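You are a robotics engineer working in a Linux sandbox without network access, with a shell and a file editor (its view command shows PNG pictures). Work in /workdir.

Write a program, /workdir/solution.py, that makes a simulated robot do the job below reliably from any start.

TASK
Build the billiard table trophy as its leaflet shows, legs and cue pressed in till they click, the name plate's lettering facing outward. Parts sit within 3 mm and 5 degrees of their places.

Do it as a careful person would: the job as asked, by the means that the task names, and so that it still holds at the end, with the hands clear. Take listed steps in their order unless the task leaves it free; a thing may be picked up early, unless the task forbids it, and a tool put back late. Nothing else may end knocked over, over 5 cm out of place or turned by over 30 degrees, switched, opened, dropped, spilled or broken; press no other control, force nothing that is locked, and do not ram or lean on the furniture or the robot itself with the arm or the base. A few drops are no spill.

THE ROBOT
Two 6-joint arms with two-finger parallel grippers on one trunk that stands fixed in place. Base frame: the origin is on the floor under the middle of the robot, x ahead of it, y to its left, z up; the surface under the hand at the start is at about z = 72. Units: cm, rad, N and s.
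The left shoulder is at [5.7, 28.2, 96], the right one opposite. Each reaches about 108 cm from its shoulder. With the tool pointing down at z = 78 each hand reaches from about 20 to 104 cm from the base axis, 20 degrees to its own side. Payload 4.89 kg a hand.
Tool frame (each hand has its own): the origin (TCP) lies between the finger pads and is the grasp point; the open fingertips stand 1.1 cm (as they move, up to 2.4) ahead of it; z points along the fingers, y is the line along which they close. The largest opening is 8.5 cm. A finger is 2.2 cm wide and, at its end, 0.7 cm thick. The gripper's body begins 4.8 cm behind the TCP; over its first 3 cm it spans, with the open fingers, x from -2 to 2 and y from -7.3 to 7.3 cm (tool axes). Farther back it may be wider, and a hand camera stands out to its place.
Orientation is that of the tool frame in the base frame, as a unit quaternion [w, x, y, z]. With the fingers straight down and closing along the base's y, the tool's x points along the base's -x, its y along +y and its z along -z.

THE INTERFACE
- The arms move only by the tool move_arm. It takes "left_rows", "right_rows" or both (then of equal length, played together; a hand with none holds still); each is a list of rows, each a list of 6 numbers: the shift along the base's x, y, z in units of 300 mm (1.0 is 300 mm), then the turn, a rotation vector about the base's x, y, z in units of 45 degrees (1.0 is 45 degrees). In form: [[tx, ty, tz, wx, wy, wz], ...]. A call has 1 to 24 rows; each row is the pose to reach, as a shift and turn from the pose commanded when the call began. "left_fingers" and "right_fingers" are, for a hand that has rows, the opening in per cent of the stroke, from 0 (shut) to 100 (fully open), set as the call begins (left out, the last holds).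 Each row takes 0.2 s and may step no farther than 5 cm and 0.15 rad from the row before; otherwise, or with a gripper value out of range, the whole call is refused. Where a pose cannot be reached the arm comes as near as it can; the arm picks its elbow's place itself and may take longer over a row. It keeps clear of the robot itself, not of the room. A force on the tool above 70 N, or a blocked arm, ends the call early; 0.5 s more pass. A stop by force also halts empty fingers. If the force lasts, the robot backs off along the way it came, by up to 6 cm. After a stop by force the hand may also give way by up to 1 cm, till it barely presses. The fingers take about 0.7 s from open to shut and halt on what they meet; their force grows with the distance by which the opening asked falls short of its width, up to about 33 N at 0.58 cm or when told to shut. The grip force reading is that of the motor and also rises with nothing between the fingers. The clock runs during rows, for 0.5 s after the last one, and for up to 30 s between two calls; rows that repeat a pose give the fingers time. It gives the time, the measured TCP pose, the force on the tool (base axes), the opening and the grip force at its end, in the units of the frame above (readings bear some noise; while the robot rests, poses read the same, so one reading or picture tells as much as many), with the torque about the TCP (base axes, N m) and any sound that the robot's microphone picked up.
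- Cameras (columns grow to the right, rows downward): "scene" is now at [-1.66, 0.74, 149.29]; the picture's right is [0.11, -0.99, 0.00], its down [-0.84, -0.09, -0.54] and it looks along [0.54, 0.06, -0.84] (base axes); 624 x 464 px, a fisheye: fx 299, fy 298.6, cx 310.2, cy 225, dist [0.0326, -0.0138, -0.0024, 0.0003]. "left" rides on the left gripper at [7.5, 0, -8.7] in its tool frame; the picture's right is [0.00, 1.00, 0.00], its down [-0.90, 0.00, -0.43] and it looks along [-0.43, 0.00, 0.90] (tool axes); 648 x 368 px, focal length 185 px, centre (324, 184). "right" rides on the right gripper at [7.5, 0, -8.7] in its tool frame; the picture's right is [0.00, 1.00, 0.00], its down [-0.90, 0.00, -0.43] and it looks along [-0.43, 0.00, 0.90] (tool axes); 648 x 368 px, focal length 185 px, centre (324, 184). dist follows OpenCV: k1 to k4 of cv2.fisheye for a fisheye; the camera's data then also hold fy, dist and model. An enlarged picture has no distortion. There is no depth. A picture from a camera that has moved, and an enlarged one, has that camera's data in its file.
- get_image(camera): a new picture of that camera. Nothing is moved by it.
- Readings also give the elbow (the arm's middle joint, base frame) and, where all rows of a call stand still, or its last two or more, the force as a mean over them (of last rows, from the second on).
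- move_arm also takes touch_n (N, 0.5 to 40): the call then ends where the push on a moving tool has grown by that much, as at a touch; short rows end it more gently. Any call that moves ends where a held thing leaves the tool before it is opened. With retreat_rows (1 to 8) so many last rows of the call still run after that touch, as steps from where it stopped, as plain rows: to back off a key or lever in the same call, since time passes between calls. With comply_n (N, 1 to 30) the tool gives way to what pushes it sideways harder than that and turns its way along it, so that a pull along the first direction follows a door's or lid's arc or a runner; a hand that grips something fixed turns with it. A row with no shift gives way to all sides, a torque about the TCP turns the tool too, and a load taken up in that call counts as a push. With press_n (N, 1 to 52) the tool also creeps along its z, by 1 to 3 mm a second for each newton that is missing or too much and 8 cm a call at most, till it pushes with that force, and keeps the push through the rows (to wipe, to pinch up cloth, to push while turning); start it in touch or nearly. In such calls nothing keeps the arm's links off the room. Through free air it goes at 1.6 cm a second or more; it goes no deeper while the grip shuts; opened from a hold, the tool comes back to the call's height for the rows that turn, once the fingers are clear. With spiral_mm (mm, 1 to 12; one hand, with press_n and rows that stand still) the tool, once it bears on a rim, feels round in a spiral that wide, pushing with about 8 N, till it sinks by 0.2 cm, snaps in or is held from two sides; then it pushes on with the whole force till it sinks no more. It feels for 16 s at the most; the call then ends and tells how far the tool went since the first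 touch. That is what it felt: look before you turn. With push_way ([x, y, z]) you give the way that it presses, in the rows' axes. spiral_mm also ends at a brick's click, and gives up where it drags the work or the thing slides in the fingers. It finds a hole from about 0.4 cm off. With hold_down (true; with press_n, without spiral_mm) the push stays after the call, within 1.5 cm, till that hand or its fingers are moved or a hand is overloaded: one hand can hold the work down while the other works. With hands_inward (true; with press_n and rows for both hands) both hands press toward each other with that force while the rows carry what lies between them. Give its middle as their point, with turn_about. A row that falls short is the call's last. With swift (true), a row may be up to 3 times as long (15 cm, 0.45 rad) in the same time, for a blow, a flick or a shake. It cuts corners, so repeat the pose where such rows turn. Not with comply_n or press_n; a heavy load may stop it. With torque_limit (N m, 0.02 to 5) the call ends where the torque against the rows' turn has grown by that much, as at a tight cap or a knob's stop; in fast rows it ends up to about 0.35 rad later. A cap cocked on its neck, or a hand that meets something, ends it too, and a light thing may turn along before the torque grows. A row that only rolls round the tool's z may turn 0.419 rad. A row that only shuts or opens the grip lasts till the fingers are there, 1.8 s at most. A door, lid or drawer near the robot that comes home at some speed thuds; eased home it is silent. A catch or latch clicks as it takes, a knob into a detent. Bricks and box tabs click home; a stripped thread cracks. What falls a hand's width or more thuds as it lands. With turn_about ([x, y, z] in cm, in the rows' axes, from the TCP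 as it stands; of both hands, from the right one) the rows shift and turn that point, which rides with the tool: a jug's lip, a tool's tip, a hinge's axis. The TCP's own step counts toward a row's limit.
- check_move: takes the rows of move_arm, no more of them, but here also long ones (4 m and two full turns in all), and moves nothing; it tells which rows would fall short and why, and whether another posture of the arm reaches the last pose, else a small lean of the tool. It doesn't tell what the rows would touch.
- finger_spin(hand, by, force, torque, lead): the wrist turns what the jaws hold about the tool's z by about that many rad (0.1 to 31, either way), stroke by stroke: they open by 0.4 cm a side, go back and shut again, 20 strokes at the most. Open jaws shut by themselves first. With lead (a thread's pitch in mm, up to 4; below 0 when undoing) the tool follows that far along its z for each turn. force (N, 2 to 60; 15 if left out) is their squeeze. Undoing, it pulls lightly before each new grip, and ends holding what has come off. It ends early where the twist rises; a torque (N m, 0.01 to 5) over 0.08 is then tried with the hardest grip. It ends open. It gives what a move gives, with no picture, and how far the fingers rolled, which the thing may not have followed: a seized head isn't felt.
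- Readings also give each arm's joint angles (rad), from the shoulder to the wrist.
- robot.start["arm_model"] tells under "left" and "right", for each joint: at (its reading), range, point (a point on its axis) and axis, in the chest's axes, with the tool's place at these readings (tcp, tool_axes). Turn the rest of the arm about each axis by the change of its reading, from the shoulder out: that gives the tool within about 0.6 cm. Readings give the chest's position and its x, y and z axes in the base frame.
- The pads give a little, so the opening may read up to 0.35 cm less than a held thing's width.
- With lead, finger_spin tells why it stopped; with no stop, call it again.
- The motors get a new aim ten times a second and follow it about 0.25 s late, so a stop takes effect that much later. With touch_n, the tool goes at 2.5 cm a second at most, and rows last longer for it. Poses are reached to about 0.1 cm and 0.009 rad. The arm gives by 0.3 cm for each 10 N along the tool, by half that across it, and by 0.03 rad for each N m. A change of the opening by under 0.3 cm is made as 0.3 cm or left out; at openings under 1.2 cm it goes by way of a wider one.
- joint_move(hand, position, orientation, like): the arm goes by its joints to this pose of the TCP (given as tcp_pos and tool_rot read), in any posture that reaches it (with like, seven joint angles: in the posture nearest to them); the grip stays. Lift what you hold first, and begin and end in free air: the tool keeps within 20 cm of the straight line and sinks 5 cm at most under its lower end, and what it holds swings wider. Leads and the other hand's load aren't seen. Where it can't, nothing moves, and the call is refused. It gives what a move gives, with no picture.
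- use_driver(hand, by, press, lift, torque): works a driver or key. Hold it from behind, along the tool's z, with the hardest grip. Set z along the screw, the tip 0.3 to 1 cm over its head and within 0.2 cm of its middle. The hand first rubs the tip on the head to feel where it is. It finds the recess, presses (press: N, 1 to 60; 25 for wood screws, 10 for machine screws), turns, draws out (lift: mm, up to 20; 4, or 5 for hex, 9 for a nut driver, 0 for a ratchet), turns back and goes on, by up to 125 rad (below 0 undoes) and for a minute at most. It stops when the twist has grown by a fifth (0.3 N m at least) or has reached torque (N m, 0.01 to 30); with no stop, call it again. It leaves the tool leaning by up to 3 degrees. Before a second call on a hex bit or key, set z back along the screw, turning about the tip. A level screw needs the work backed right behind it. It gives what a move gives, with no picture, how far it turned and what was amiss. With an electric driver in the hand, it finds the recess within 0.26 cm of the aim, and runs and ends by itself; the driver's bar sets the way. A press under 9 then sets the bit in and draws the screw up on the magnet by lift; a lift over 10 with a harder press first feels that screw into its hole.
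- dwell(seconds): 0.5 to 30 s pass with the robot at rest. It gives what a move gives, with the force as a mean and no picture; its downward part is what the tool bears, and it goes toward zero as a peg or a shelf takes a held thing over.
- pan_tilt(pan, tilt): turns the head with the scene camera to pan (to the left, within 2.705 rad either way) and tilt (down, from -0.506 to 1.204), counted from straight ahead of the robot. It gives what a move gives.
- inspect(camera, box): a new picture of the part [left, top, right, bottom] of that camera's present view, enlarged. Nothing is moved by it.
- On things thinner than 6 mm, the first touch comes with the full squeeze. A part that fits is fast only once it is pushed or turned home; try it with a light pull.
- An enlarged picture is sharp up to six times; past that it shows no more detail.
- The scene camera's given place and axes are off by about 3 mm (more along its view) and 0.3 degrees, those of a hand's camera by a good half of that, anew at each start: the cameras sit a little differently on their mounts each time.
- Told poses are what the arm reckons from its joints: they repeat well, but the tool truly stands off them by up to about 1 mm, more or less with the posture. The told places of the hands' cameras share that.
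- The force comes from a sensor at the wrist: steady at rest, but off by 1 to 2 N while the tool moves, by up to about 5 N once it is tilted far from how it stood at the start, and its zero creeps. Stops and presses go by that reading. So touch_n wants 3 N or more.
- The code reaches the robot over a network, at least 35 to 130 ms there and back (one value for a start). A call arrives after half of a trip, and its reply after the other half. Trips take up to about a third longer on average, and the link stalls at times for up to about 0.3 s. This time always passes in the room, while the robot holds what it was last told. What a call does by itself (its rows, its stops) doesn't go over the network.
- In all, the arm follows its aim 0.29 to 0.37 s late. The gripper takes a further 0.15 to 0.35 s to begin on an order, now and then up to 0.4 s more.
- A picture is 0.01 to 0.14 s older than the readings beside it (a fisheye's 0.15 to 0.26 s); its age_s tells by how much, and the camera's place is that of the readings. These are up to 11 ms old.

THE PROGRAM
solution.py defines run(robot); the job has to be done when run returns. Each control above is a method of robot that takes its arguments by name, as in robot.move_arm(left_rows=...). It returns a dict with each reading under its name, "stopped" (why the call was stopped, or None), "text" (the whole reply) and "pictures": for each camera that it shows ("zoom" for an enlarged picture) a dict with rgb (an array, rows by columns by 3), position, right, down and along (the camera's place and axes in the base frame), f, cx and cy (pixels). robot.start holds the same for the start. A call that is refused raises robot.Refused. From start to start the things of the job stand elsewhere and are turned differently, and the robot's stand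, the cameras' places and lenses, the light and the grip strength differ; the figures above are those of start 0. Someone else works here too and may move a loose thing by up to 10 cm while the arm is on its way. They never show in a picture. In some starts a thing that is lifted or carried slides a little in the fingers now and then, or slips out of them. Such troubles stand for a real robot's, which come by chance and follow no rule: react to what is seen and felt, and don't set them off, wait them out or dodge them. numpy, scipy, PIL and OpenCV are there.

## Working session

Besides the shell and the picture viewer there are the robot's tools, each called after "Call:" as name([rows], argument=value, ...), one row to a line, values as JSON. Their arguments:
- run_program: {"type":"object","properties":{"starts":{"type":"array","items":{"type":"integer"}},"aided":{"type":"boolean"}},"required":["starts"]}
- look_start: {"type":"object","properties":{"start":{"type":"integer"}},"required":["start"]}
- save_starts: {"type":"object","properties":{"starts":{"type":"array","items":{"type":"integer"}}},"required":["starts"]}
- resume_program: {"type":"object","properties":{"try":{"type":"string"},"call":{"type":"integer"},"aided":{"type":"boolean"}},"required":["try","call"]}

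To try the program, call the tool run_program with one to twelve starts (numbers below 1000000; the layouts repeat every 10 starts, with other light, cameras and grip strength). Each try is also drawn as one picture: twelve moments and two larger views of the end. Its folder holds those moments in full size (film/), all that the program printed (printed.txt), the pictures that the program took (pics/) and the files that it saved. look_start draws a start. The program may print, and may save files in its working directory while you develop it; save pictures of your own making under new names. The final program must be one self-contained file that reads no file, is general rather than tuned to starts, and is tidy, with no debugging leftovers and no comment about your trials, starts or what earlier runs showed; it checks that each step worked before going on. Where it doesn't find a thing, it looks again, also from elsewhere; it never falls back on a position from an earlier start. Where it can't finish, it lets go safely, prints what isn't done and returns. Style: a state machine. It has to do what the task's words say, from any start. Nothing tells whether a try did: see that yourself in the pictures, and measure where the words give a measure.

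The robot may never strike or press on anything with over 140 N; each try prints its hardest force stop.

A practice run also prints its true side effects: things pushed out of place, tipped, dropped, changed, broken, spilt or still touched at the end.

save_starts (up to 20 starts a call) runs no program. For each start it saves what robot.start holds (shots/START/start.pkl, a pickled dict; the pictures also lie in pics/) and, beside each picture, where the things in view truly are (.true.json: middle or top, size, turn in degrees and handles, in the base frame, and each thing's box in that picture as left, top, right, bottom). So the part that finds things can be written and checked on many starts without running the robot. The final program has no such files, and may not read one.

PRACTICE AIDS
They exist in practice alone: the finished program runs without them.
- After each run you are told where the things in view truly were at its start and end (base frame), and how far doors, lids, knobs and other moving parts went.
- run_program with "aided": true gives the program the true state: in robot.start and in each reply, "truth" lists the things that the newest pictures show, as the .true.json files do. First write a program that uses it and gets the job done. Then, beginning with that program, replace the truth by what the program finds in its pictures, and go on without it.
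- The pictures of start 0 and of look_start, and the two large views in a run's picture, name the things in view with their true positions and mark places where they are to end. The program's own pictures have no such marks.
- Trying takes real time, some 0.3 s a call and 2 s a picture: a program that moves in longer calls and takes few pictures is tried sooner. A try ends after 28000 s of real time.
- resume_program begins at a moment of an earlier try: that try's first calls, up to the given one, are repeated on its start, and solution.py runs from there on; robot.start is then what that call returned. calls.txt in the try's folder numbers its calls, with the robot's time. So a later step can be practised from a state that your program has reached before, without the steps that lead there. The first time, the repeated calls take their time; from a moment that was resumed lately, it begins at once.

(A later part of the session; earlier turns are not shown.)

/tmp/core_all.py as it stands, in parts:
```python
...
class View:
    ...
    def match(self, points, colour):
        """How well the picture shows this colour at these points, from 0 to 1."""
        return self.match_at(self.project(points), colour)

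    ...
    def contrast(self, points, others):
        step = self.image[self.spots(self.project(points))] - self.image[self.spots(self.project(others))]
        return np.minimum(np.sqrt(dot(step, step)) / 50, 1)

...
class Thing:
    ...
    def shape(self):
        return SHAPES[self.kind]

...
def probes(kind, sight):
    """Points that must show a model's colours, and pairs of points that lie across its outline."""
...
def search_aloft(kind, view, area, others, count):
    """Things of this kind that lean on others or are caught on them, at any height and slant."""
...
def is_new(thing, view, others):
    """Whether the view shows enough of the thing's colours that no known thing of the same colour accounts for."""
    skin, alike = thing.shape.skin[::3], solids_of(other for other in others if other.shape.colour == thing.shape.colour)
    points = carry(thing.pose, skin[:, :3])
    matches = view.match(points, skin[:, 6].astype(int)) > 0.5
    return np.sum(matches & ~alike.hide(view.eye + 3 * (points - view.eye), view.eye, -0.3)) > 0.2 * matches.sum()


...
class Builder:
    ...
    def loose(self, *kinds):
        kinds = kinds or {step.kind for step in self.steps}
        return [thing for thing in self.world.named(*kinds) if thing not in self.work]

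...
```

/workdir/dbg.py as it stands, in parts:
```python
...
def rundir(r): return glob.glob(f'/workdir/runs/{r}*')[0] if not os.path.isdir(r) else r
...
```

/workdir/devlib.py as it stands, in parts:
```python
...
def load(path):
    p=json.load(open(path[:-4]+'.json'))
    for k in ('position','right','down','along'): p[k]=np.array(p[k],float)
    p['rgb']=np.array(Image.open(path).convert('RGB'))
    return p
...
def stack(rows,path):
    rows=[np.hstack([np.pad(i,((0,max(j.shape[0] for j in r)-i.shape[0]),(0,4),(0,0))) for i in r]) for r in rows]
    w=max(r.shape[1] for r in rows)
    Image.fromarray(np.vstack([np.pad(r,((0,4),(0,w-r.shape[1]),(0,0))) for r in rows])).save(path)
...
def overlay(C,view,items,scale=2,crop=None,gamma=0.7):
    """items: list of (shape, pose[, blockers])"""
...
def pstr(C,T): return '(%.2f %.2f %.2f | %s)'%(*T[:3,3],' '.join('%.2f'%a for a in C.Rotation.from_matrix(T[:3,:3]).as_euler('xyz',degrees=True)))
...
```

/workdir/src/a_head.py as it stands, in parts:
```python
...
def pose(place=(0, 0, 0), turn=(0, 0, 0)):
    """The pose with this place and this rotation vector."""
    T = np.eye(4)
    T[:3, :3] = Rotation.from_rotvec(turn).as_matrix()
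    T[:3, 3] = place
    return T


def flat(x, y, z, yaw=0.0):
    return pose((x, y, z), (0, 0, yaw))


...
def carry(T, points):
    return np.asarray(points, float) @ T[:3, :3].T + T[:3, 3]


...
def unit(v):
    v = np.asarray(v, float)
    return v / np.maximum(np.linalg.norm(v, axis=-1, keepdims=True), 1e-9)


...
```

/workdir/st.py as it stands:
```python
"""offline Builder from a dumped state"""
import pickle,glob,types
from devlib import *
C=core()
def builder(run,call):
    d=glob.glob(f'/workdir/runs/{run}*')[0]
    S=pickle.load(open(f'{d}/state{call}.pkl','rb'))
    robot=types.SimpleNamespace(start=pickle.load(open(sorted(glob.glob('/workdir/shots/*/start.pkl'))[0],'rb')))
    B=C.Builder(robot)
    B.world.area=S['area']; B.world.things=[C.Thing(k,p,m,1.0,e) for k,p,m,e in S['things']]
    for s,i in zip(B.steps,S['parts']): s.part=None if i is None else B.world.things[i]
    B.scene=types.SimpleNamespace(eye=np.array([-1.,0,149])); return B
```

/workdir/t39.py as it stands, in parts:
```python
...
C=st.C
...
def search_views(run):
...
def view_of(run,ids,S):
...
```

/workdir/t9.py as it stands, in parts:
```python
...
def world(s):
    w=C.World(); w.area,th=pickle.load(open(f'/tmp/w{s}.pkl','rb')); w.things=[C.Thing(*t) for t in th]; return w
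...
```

```bash
cd /workdir; cat > t40.py <<'EOF'
from t39 import *
from itertools import islice,product
run='035_start65'; S=pickle.load(open(rundir(run)+'/state292.pkl','rb'))
B=builder(run,292); B.world.things.remove([t for t in B.loose('end slate')][0]); others=B.world.things
T=C.Thing('end slate',C.pose((85.53,4.3,81.69),C.Rotation.from_euler('xyz',[-2.1,-31.9,-86],degrees=True).as_rotvec()))
real=C.proposals
for ids in search_views(run):
    if ids[-1] not in (322,377,684,747,777,798): continue
    v,spot=view_of(run,ids,S); area=spot[:2]+[[-13],[13]]
    keep=[]
    def spy(*a):
        keep.extend(islice(real(*a),400)); keep.append(a[2]); return iter(keep[:-1])
    C.proposals=spy
    C.search_aloft('end slate',v,area,others,1)
    mid=keep.pop()
    def off(G):
        t=C.Thing('end slate',G); return min(np.linalg.norm(C.carry(P,t.shape.points)-T.points,axis=1).mean() for P in (G,G@C.flat(0,0,0,np.pi)))
    new=[G for G in keep if C.is_new(C.Thing('end slate',G),v,others)]
    o=np.array([off(G) for G in new])
    print(ids[-1],'seeds',len(mid),'nearest seed %.1f'%np.linalg.norm(mid-T.middle,axis=1).min(),len(keep),len(new),'best offs',[(int(i),round(o[i],1)) for i in np.argsort(o)[:5]],'first',o[:8].round(1), 'z',[round(G[2,3]) for G in new[:12]])
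EOF
python3 t40.py
```

```text
322 seeds 746 nearest seed 0.3 400 367 best offs [(117, np.float64(0.4)), (50, np.float64(0.4)), (6, np.float64(1.5)), (56, np.float64(1.8)), (266, np.float64(1.9))] first [6.3 4.5 5.9 4.4 6.6 4.5 1.5 4.4] z [76, 78, 80, 78, 76, 78, 82, 78, 76, 76, 78, 78]
377 seeds 628 nearest seed 0.4 400 358 best offs [(177, np.float64(0.5)), (81, np.float64(0.6)), (235, np.float64(1.9)), (43, np.float64(2.0)), (232, np.float64(2.8))] first [5.6 4.5 5.3 8.7 4.6 8.8 5.8 4.4] z [84, 84, 82, 76, 82, 76, 80, 82, 76, 78, 78, 80]
684 seeds 495 nearest seed 0.4 400 339 best offs [(278, np.float64(0.6)), (332, np.float64(1.7)), (116, np.float64(2.5)), (107, np.float64(2.6)), (144, np.float64(2.6))] first [8.  6.8 8.6 8.5 8.1 6.2 5.6 5.6] z [76, 78, 76, 76, 76, 78, 80, 82, 78, 80, 78, 78]
747 seeds 780 nearest seed 0.3 400 310 best offs [(148, np.float64(0.4)), (216, np.float64(1.2)), (83, np.float64(1.8)), (68, np.float64(2.6)), (82, np.float64(2.7))] first [6.  8.1 7.5 5.4 9.8 7.5 5.3 4.3] z [78, 76, 76, 78, 74, 76, 80, 78, 74, 78, 76, 76]
777 seeds 686 nearest seed 0.2 400 386 best offs [(190, np.float64(0.9)), (230, np.float64(0.9)), (216, np.float64(1.6)), (31, np.float64(1.8)), (381, np.float64(1.9))] first [3.8 7.8 6.5 8.8 6.4 9.  6.4 3.8] z [82, 76, 76, 74, 76, 74, 76, 80, 78, 76, 78, 80]
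798 seeds 505 nearest seed 0.6 400 322 best offs [(135, np.float64(0.7)), (170, np.float64(0.7)), (273, np.float64(1.7)), (26, np.float64(1.9)), (192, np.float64(2.4))] first [4.4 6.4 5.6 3.9 6.3 4.4 3.5 6.4] z [78, 76, 80, 82, 76, 78, 80, 76, 76, 76, 76, 78]
```

```bash
cd /workdir; cat >> t40.py <<'EOF'
    if ids[-1] in (322,377):
        for G in new[:3]+[new[o.argmin()],T.pose]:
            sk,co,inn,out=C.probes('end slate',tuple(np.rint(3*C.unit(v.eye-C.Thing('end slate',G).middle)@G[:3,:3])))
            print('   ',pstr(C,G),v.match(C.carry(G,sk),co).mean().round(2),v.contrast(C.carry(G,inn),C.carry(G,out)).mean().round(2),len(inn))
        im=overlay(C,v,[(T.shape,G) for G in new[:2]],1); ims.append(cv2.resize(im,None,fx=700/im.shape[1],fy=700/im.shape[1]))
stack([ims],'/tmp/m.png')
EOF
sed -i 's/^real=C.proposals/real=C.proposals; ims=[]/; s/(322,377,684,747,777,798)/(322,377)/' t40.py; python3 t40.py
```

```text
322 seeds 746 nearest seed 0.3 400 367 best offs [(117, np.float64(0.4)), (50, np.float64(0.4)), (6, np.float64(1.5)), (56, np.float64(1.8)), (266, np.float64(1.9))] first [6.3 4.5 5.9 4.4 6.6 4.5 1.5 4.4] z [76, 78, 80, 78, 76, 78, 82, 78, 76, 76, 78, 78]
    (84.05 5.73 75.65 | -29.54 28.08 -98.01) 1.0 0.96 48
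    (84.05 5.50 77.59 | -25.78 0.00 -83.08) 0.99 0.95 48
    (82.48 5.21 79.72 | -51.57 0.00 27.69) 0.94 0.96 48
    (85.23 4.33 81.62 | -0.00 -31.51 -83.08) 0.89 0.86 48
    (85.53 4.30 81.69 | -2.10 -31.90 -86.00) 1.0 0.92 48
377 seeds 628 nearest seed 0.4 400 358 best offs [(177, np.float64(0.5)), (81, np.float64(0.6)), (235, np.float64(1.9)), (43, np.float64(2.0)), (232, np.float64(2.8))] first [5.6 4.5 5.3 8.7 4.6 8.8 5.8 4.4] z [84, 84, 82, 76, 82, 76, 80, 82, 76, 78, 78, 80]
    (84.64 3.78 83.72 | -51.57 0.00 -0.00) 1.0 1.0 46
    (86.55 2.79 83.76 | -55.92 -18.96 -15.89) 1.0 1.0 46
    (84.64 4.74 81.72 | -51.57 0.00 -0.00) 1.0 0.97 46
    (85.64 3.90 81.62 | -0.00 -31.51 -83.08) 0.88 0.93 48
    (85.53 4.30 81.69 | -2.10 -31.90 -86.00) 0.99 0.96 48
```

View /tmp/m.png

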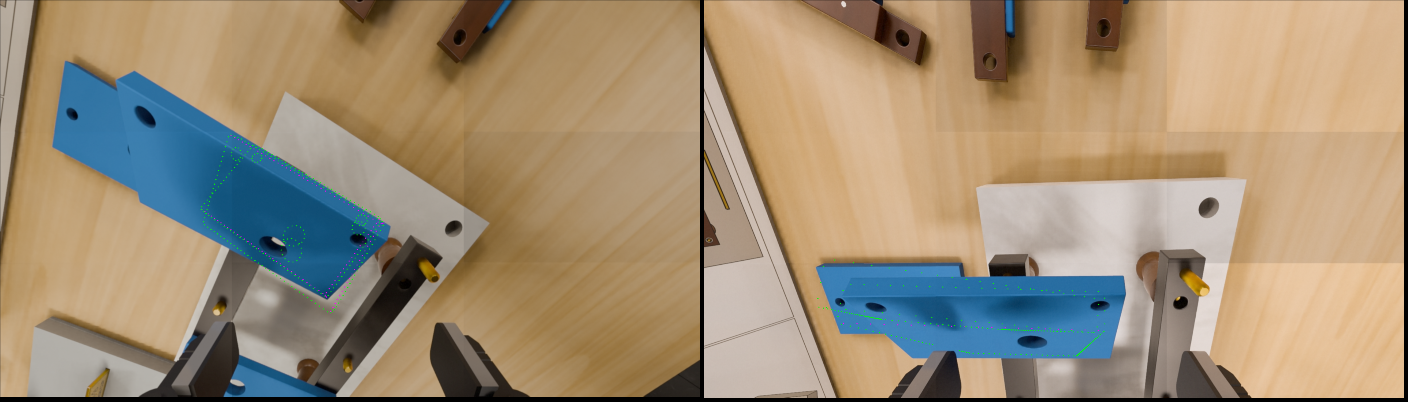

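```bash
cd /workdir; ls; wc -l src/*; cat src/d_find*
```

```text
__pycache__
at.py
build.sh
dbg.py
devlib.py
e1.py
e10.py
e11.py
e12.py
e13.py
e14.py
e15.py
e16.py
e17.py
e18.py
e19.py
e2.py
e20.py
e21.py
e3.py
e4.py
e5.py
e6.py
e7.py
e8.py
e9.py
ed.py
exp.py
faults
gmm.py
mc.py
montage.py
odd.py
ov.py
pics
pv.py
resume.py
runs
shapefit.py
shots
sim.py
solution.py
src
st.py
start0
t1.py
t10.py
t11.py
t12.py
t13.py
t14.py
t15.py
t16.py
t17.py
t18.py
t19.py
t2.py
t20.py
t21.py
t22.py
t23.py
t24.py
t25.py
t26.py
t27.py
t28.py
t29.py
t3.py
t30.py
t31.py
t32.py
t33.py
t34.py
t35.py
t36.py
t37.py
t38.py
t39.py
t4.py
t40.py
t5.py
t6.py
t7.py
t8.py
t9.py
t9.sh
train.py
v
xlib.py
    92 src/a_head.py
   338 src/b_shapes.py
   293 src/c_vision.py
   298 src/d_find.py
   112 src/e_world.py
   259 src/f_arm.py
   401 src/g_plan.py
    50 src/h_steps.py
   716 src/i_build.py
  2559 total
# ---------------------------------------------------------------------------- finding things

@dataclass(eq=False)
class Thing:
    kind: str
    pose: np.ndarray
    merit: float = 0.0
    seen: float = 0.0
    exact: bool = False         # measured from close by
    doubted: bool = False       # it may lie otherwise than it seems, and wants another look
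    hemmed: bool = False        # no grip has room to spare, so one that may brush a neighbour is tried

    @property
    def shape(self):
        return SHAPES[self.kind]

    @property
    def solids(self):
        return self.shape.solids.at(self.pose)

    @property
    def middle(self):
        return carry(self.pose, self.shape.middle)

    @property
    def points(self):
        return carry(self.pose, self.shape.points)

    @property
    def thin(self):
        return self.kind == 'plate' and bool(abs(self.pose[2, 1]) > 0.995)

    @property
    def toppled(self):
        """Whether it has to be turned over before it can be put in."""
        return self.kind in ONE_WAY_UP and self.pose[2, 2] < 0.7


def solids_of(things):
    return sum((thing.solids for thing in things), Solids())


def resting(kind, turn=(0, 0, 0)):
    """The pose of a thing turned so, with its middle over the origin and its lowest point on z = 0."""
    T = pose(turn=turn) @ pose(-SHAPES[kind].middle)
    return shifted(T, -carry(T, SHAPES[kind].points)[:, 2].min() * Z)


@lru_cache(maxsize=None)
def probes(kind, sight):
    """Points that must show a model's colours, and pairs of points that lie across its outline."""
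    shape, rng = SHAPES[kind], np.random.default_rng(0)
    eye = shape.middle + 1e5 * unit(sight)
    facing, colours = shape.skin[:, 3:6] @ unit(sight), shape.skin[:, 6].astype(int)
    shown = (facing > 0.25) & ~shape.solids.hide(shape.skin[:, :3] + 0.15 * shape.skin[:, 3:6], eye)
    share = shown * facing / np.sqrt(np.bincount(colours, shown)[colours] + 1) + 1e-9
    skin = shape.skin[rng.choice(len(share), 64, p=share / share.sum())]
    rim = shape.outline(eye)
    across = unit(np.cross(rim[:, 3:6], sight))
    across *= np.sign(dot(across, rim[:, 6:9]))[:, None] * grid_step(kind)
    outside = ~shape.solids.hide(rim[:, :3] + across - 3 * shape.size * unit(sight), eye)
    pick = rng.permutation(np.flatnonzero(outside))[:48]
    return skin[:, :3], skin[:, 6].astype(int), (rim[:, :3] - 0.7 * across)[pick], (rim[:, :3] + across)[pick]


def grid_step(kind):
    return float(np.clip(np.sort(SHAPES[kind].high - SHAPES[kind].low)[1] / 6, 0.4, 1.0))


def bench_grid(area, step):
    """Points on the bench's level over an area, given by its lowest and highest x and y."""
    xs, ys = np.meshgrid(*(frange(low, high, step) for low, high in zip(*area)))
    return np.stack([xs, ys, np.full(xs.shape, BENCH_Z)], -1)


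def bench_area(view):
    """The part of the bench that the arms reach, from its front and right edges on."""
    points = bench_grid(REACHED_AREA, 1.0)
    bare = cv2.morphologyEx((view.match(points, BENCH) > 0.7).astype(np.uint8), cv2.MORPH_OPEN, np.ones((5, 5)))
    labels = cv2.connectedComponents(bare)[1]
    top = points[labels == 1 + np.bincount(labels.ravel(), minlength=2)[1:].argmax()]
    return np.array([top[:, :2].min(0), REACHED_AREA[1]]) if len(top) > 300 else REACHED_AREA


def seeds(kind, view, area, heights, blockers):
    """Points so high over the area where the view shows the kind's main colour."""
    points = bench_grid(area, grid_step(kind))[:, :, None] + np.outer(heights, Z)
    hits = view.match(points, SHAPES[kind].colour).astype(np.float32)
    points = points[cv2.dilate(hits, np.ones((3, 3)), iterations=1 + (kind == 'cue')).reshape(hits.shape) > 0.45]
    return points[~blockers.hide(points + 3 * (view.eye - points) / (view.eye - points)[:, 2:], view.eye)]


def proposals(kind, turns, middles, view):
    """Poses with the model's middle on one of the points, lying in one of these ways; those that suit the view best first."""
    shape = SHAPES[kind]
    rests = [T @ pose(-shape.middle) for T in turns]
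    extent = np.linalg.norm(carry(rests[0], shape.points)[:, :2], axis=1).max()
    swing = 0.3 if kind in FACING_THE_ROBOT else np.pi
    yaws = [0.0] if extent < 2 else frange(-swing, swing, min(0.25, 1.5 * grid_step(kind) / extent))[1:] - np.pi / 2
    patches = np.rint(3 * unit(view.eye - middles)[:, :2]) @ [1, 10]
    found = [np.zeros((0, 6))]
    for patch in np.unique(patches):
        places = middles[patches == patch]
        toward = unit(view.eye - places.mean(0))
        for yaw, (way, rest) in product(yaws, enumerate(rests)):
            T = flat(0, 0, 0, yaw) @ rest
            skin, colours, inner, outer = probes(kind, tuple(np.rint(3 * toward @ T[:3, :3])))
            skin, inner, outer = carry(T, skin), carry(T, inner), carry(T, outer)
            at = places[view.match(places[:, None] + skin[:12], colours[:12]).mean(1) > 0.35][:, None]
            score = view.match(at + skin, colours).mean(1) * view.contrast(at + inner, at + outer).mean(1)
            found.append(Shape.rows(np.column_stack([score, at[:, 0]]), [yaw, way])[score > 0.15])
    found = np.vstack(found)
    while len(found):
        _, x, y, z, yaw, way = found[found[:, 0].argmax()]
        yield flat(x, y, z, yaw) @ rests[int(way)]
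        apart = np.linalg.norm(found[:, 1:4] - (x, y, z), axis=1) > max(1.3, 0.35 * extent)
        found = found[apart | (np.cos(found[:, 4] - yaw) < 0.93) | (found[:, 5] != way)]


def support_level(thing, others):
    """The height of the highest flat top under the thing's middle."""
    level = BENCH_Z
    for other in others:
        if other.kind in SUPPORTS and other is not thing:
            x, y, _ = carry(inv(other.pose), thing.middle)
            if abs(x) < other.shape.high[0] + 0.1 and abs(y) < other.shape.high[1] + 0.1:
                level = max(level, other.pose[2, 3] + other.shape.high[2])
    return level


def ball_at_rest(ball, eye, obstacles):
    """The ball's pose, moved along the line of sight to the level at which it neither floats nor sinks in."""
    toward = eye - ball.middle
    levels = BENCH_Z + ball.shape.radius + np.array([0] + [SHAPES[kind].high[2] for kind in SUPPORTS])
    places = ball.middle + np.outer(np.append(0, levels - ball.middle[2]) / toward[2], toward)
    misfits = np.abs(obstacles.distances(places).min(0) - ball.shape.radius)
    return ball.pose if misfits[0] < 0.35 else pose(places[misfits.argmin()])


def judged(kind, guess, views, sigma, others, frame=None):
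    """The model fitted from this guess, with a merit for its edges and colours.

    A frame is given for a held part, whose colours count less in the shade of the hand.
    """
    shape = SHAPES[kind]
    blockers = solids_of(others)
    blockers = blockers.only(blockers.distances(np.linspace(carry(guess, shape.middle), views[0].eye, 25)).min(1) < shape.size + 3)
    fit = fit_shape(shape, guess, views, sigma, blockers, frame)
    thing, matches, shares = Thing(kind, fit.pose), [], []
    for view in views:
        skin, colours = probes(kind, tuple(np.rint(3 * unit(view.eye - thing.middle) @ fit.pose[:3, :3])))[:2]
        skin = carry(fit.pose, skin)
        shown = view.shows(view.project(skin)) & ~(blockers + view.blockers).hide(skin + 0.2 * unit(view.eye - skin), view.eye)
        matches += list(view.match(skin[shown], colours[shown]))
        shares.append(shown.mean())
    thing.seen = min(fit.seen, 1.2 * max(shares))
    if len(matches) > 5:
        colours = np.mean(matches) if frame is None else 0.5 + 0.5 * np.mean(matches)
        thing.merit = fit.quality ** 1.5 * colours * min(1.0, 0.2 + 1.5 * thing.seen)
    return thing


def lies_along(thing, leans):
    """Poses with the thing's long axis much as it is, either end ahead and in each way that the kind may lie."""
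    x, y, z = thing.pose[:3, thing.shape.long]
    for lean, end, turn in product(leans, (0, np.pi), LIES.get(thing.kind, [UPRIGHT])):
        ahead, left, _ = pose(turn=turn)[:3, thing.shape.long]
        lying = flat(0, 0, 0, end - np.arctan2(left, ahead)) @ pose(turn=turn) @ pose(-thing.shape.middle)
        yield flat(*thing.middle, np.arctan2(y, x)) @ pose(turn=(0, lean - np.arctan2(z, np.hypot(x, y)), 0)) @ lying


def half_turned(thing):
    """The thing's pose with its ends the other way round."""
    return flat(*thing.middle, np.pi) @ pose(-thing.middle) @ thing.pose


def studied(thing, views, others):
    """The thing as views from several sides show it, whichever way up it lies and however it leans."""
    def best_of(guesses, slack):
        sigma = slack * np.array([1, 1, 1, 0.12, 0.12, 0.08])
        return max((judged(thing.kind, guess, views, sigma, others) for guess in guesses), key=lambda fit: fit.merit)

    found = best_of([thing.pose, *lies_along(thing, (0, -0.35, 0.35))], 0.9)
    found = best_of([found.pose, *lies_along(found, [0])], 0.6)
    found = best_of([shifted(found.pose, way * found.pose[:3, thing.shape.long]) for way in frange(-3.6, 3.6, 0.9)], 0.4)
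    found = best_of([found.pose, *lies_along(found, [0])], 0.3)
    plain = best_of([thing.pose], 0.3)
    note('  studied', plain.merit, found.merit)  # DBG
    found = found if found.merit > 1.1 * plain.merit else plain
    rested = judged(thing.kind, settled(found, views[0].eye, others).pose, views, [0.3, 0.3, 0.02, 0.003, 0.003, 0.03], others)
    note('  rested', rested.pose, rested.merit)  # DBG
    return rested if rested.merit > 0.8 * found.merit and thing.kind not in BALLS else found


def lettering(view, T, heights, obstacles):
    """The share of dark marks between these heights, on the face that the plate turns to the camera."""
    x, z = np.meshgrid(frange(-3, 3, 0.04), frange(*heights, 0.04))
    points = carry(T, np.stack([x, np.full(x.shape, 0.16 * np.sign(carry(inv(T), view.eye)[1])), z], -1))
    face = view.sample(view.image[..., 0], view.project(points))
    dark = face < 0.85 * cv2.morphologyEx(face, cv2.MORPH_CLOSE, np.ones((1, 11))) - 3
    points = (points + 0.3 * unit(view.eye - points)).reshape(-1, 3)
    shown = ~(obstacles.near(T[:3, 3], 20) + view.blockers).hide(points, view.eye) & view.shows(view.project(points))
    return dark.ravel()[shown].sum() / max(shown.sum(), dark.size / 3)


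def read_plate(view, T, obstacles):
    """The plate's pose, turned so that the lettering is where the model has it: on the upper part of its -y face."""
    upper, lower = (lettering(view, T, heights, obstacles) for heights in ((2.5, 3.5), (0.3, 1.3)))
    note('  lettering', upper, lower, carry(inv(T), view.eye))  # DBG
    lettered = max(upper, lower) > 0.05
    if lettered and lower > upper:
        T = T @ pose(SHAPES['plate'].high[2] * Z, np.pi * Y)
    return T if lettered == (carry(inv(T), view.eye)[1] < 0) else T @ flat(0, 0, 0, np.pi)


def overlaps(thing, others):
    """Whether the thing would be in a place where another one is."""
    if thing.kind == 'leaflet' and any(o.kind == thing.kind and np.linalg.norm(o.middle - thing.middle) < 35 for o in others):
        return True
    near = solids_of(other for other in others if other is not thing).near(thing.middle, thing.shape.size)
    if not len(near.kinds):
        return False
    core = thing.middle + 0.5 * (thing.points - thing.middle)
    return np.mean(near.distances(core).min(0) < -0.05) > 0.1 or np.mean(near.distances(thing.points).min(0) < -0.5) > 0.05


def settled(thing, eye, others):
    """The thing as it lies on what is under it, seen in the same direction from the eye."""
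    under = solids_of(others).near(thing.middle, thing.shape.size + 3)
    levels = frange(BENCH_Z, thing.middle[2] + 4, 0.12)
    for _ in range(3):
        points, middle = thing.points[::len(thing.points) // 150 + 1], thing.middle
        columns = (points * [1, 1, 0])[:, None] + (levels - 0.2)[:, None] * Z
        inside = under.distances(columns.reshape(-1, 3)).min(0, initial=1).reshape(len(points), -1) < -0.19
        floor = np.where(inside, levels, BENCH_Z).max(1)
        x, y, _ = (points - middle).T
        rises = np.column_stack([np.ones(len(x)), y, -x])
        lift, *tilt = linprog([1, 0, 0], -rises, points[:, 2] - floor, bounds=[(None, None), both(0.3), both(0.3)]).x
        toward = eye - middle
        thing = Thing(thing.kind, pose(middle + toward * lift / toward[2], (*tilt, 0)) @ pose(-middle) @ thing.pose)
    return thing


def search(kind, view, area, others, count, fallen):
    """Things of this kind on the bench or on a flat top; with fallen, also turned over or propped on others."""
    tops = sorted({BENCH_Z} | {round(o.points[:, 2].max(), 1) for o in others if o.kind in SUPPORTS})
    tall = solids_of(other for other in others if other.shape.size > 10) + view.blockers
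    small = solids_of(other for other in others if other.kind not in SUPPORTS)
    size, lies = SHAPES[kind].size, LIES.get(kind, [UPRIGHT])
    sigma = np.array([1.3, 1.3, 0, 0, 0, 1.5 / size]) * grid_step(kind) + [0, 0, 0.05, 0.003, 0.003, 0]
    bases = [BENCH_Z] + [top for top in tops[-1:] if fallen and top > BENCH_Z + 5]
    found = []
    for base, turn in product(bases, lies if fallen else lies[:1]):
        middles = seeds(kind, view, area, [base - BENCH_Z + carry(resting(kind, turn), SHAPES[kind].middle)[2]], tall)
        for guess in islice(proposals(kind, [pose(turn=turn)], middles, view), count):
            thing = Thing(kind, guess)
            toward = view.eye - thing.middle
            for top in [top for top in tops if abs(top - base) < 3] if size < 10 else [base]:
                level = Thing(kind, shifted(guess, toward * (top - base) / toward[2]))
                if abs(support_level(level, others) - top) < 0.3 and not overlaps(level, others):
                    found.append(judged(kind, level.pose, [view], sigma, others))
            if fallen and kind not in BALLS and np.mean(small.distances(thing.points).min(0, initial=1) < 0.4) < 0.5:
                propped = settled(thing, view.eye, others)
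                if 0.25 < propped.middle[2] - thing.middle[2] < max(3.5, 0.6 * size):
                    found.append(judged(kind, propped.pose, [view], sigma + [0, 0, 0.25, 0.06, 0.06, 0], others))
    return found


def search_aloft(kind, view, area, others, count):
    """Things of this kind that lean on others or are caught on them, at any height and slant."""
    shape, known = SHAPES[kind], solids_of(others).near(np.append(np.mean(area, 0), BENCH_Z), np.ptp(area))
    middles = seeds(kind, view, area, np.arange(2, 13, 2), view.blockers)
    room = np.concatenate([known.distances(some).min(0, initial=99) for some in np.array_split(middles, 20)])
    along = flat(0, 0, 0, -np.pi / 2 * (shape.long == 1))
    rolls = (0, -0.55, 0.55) if 'slate' in kind or kind == 'plate' else (0,)
    turns = [pose(turn=slant * Y) @ pose(turn=roll * X) @ along @ pose(turn=lie)
             for lie, slant, roll in product(LIES.get(kind, [UPRIGHT])[:2], (0, 0.45, 0.9), rolls)]
    guesses = islice(proposals(kind, turns, middles[(room > 0) & (room < 0.6 * shape.size + 1)], view), 10 * count)
    found = islice((thing for thing in (Thing(kind, guess) for guess in guesses) if is_new(thing, view, others)), count)
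    for slack in (1, 0.4):
        sigma = slack * np.array([0.7, 0.7, 1.0, 0.15, 0.15, 0.1])
        found = sorted((judged(kind, thing.pose, [view], sigma, others) for thing in found), key=lambda thing: -thing.merit)[:8]
    return found


def is_new(thing, view, others):
    """Whether the view shows enough of the thing's colours that no known thing of the same colour accounts for."""
    skin, alike = thing.shape.skin[::3], solids_of(other for other in others if other.shape.colour == thing.shape.colour)
    points = carry(thing.pose, skin[:, :3])
    matches = view.match(points, skin[:, 6].astype(int)) > 0.5
    return np.sum(matches & ~alike.hide(view.eye + 3 * (points - view.eye), view.eye, -0.3)) > 0.2 * matches.sum()


SUPPORTS = ('plinth', 'holder', 'middle slate', 'end slate', 'bar')
FACING_THE_ROBOT = ('leaflet', 'abacus')
REACHED_AREA = np.array([(15.0, -65.0), (114.0, 80.0)])
```

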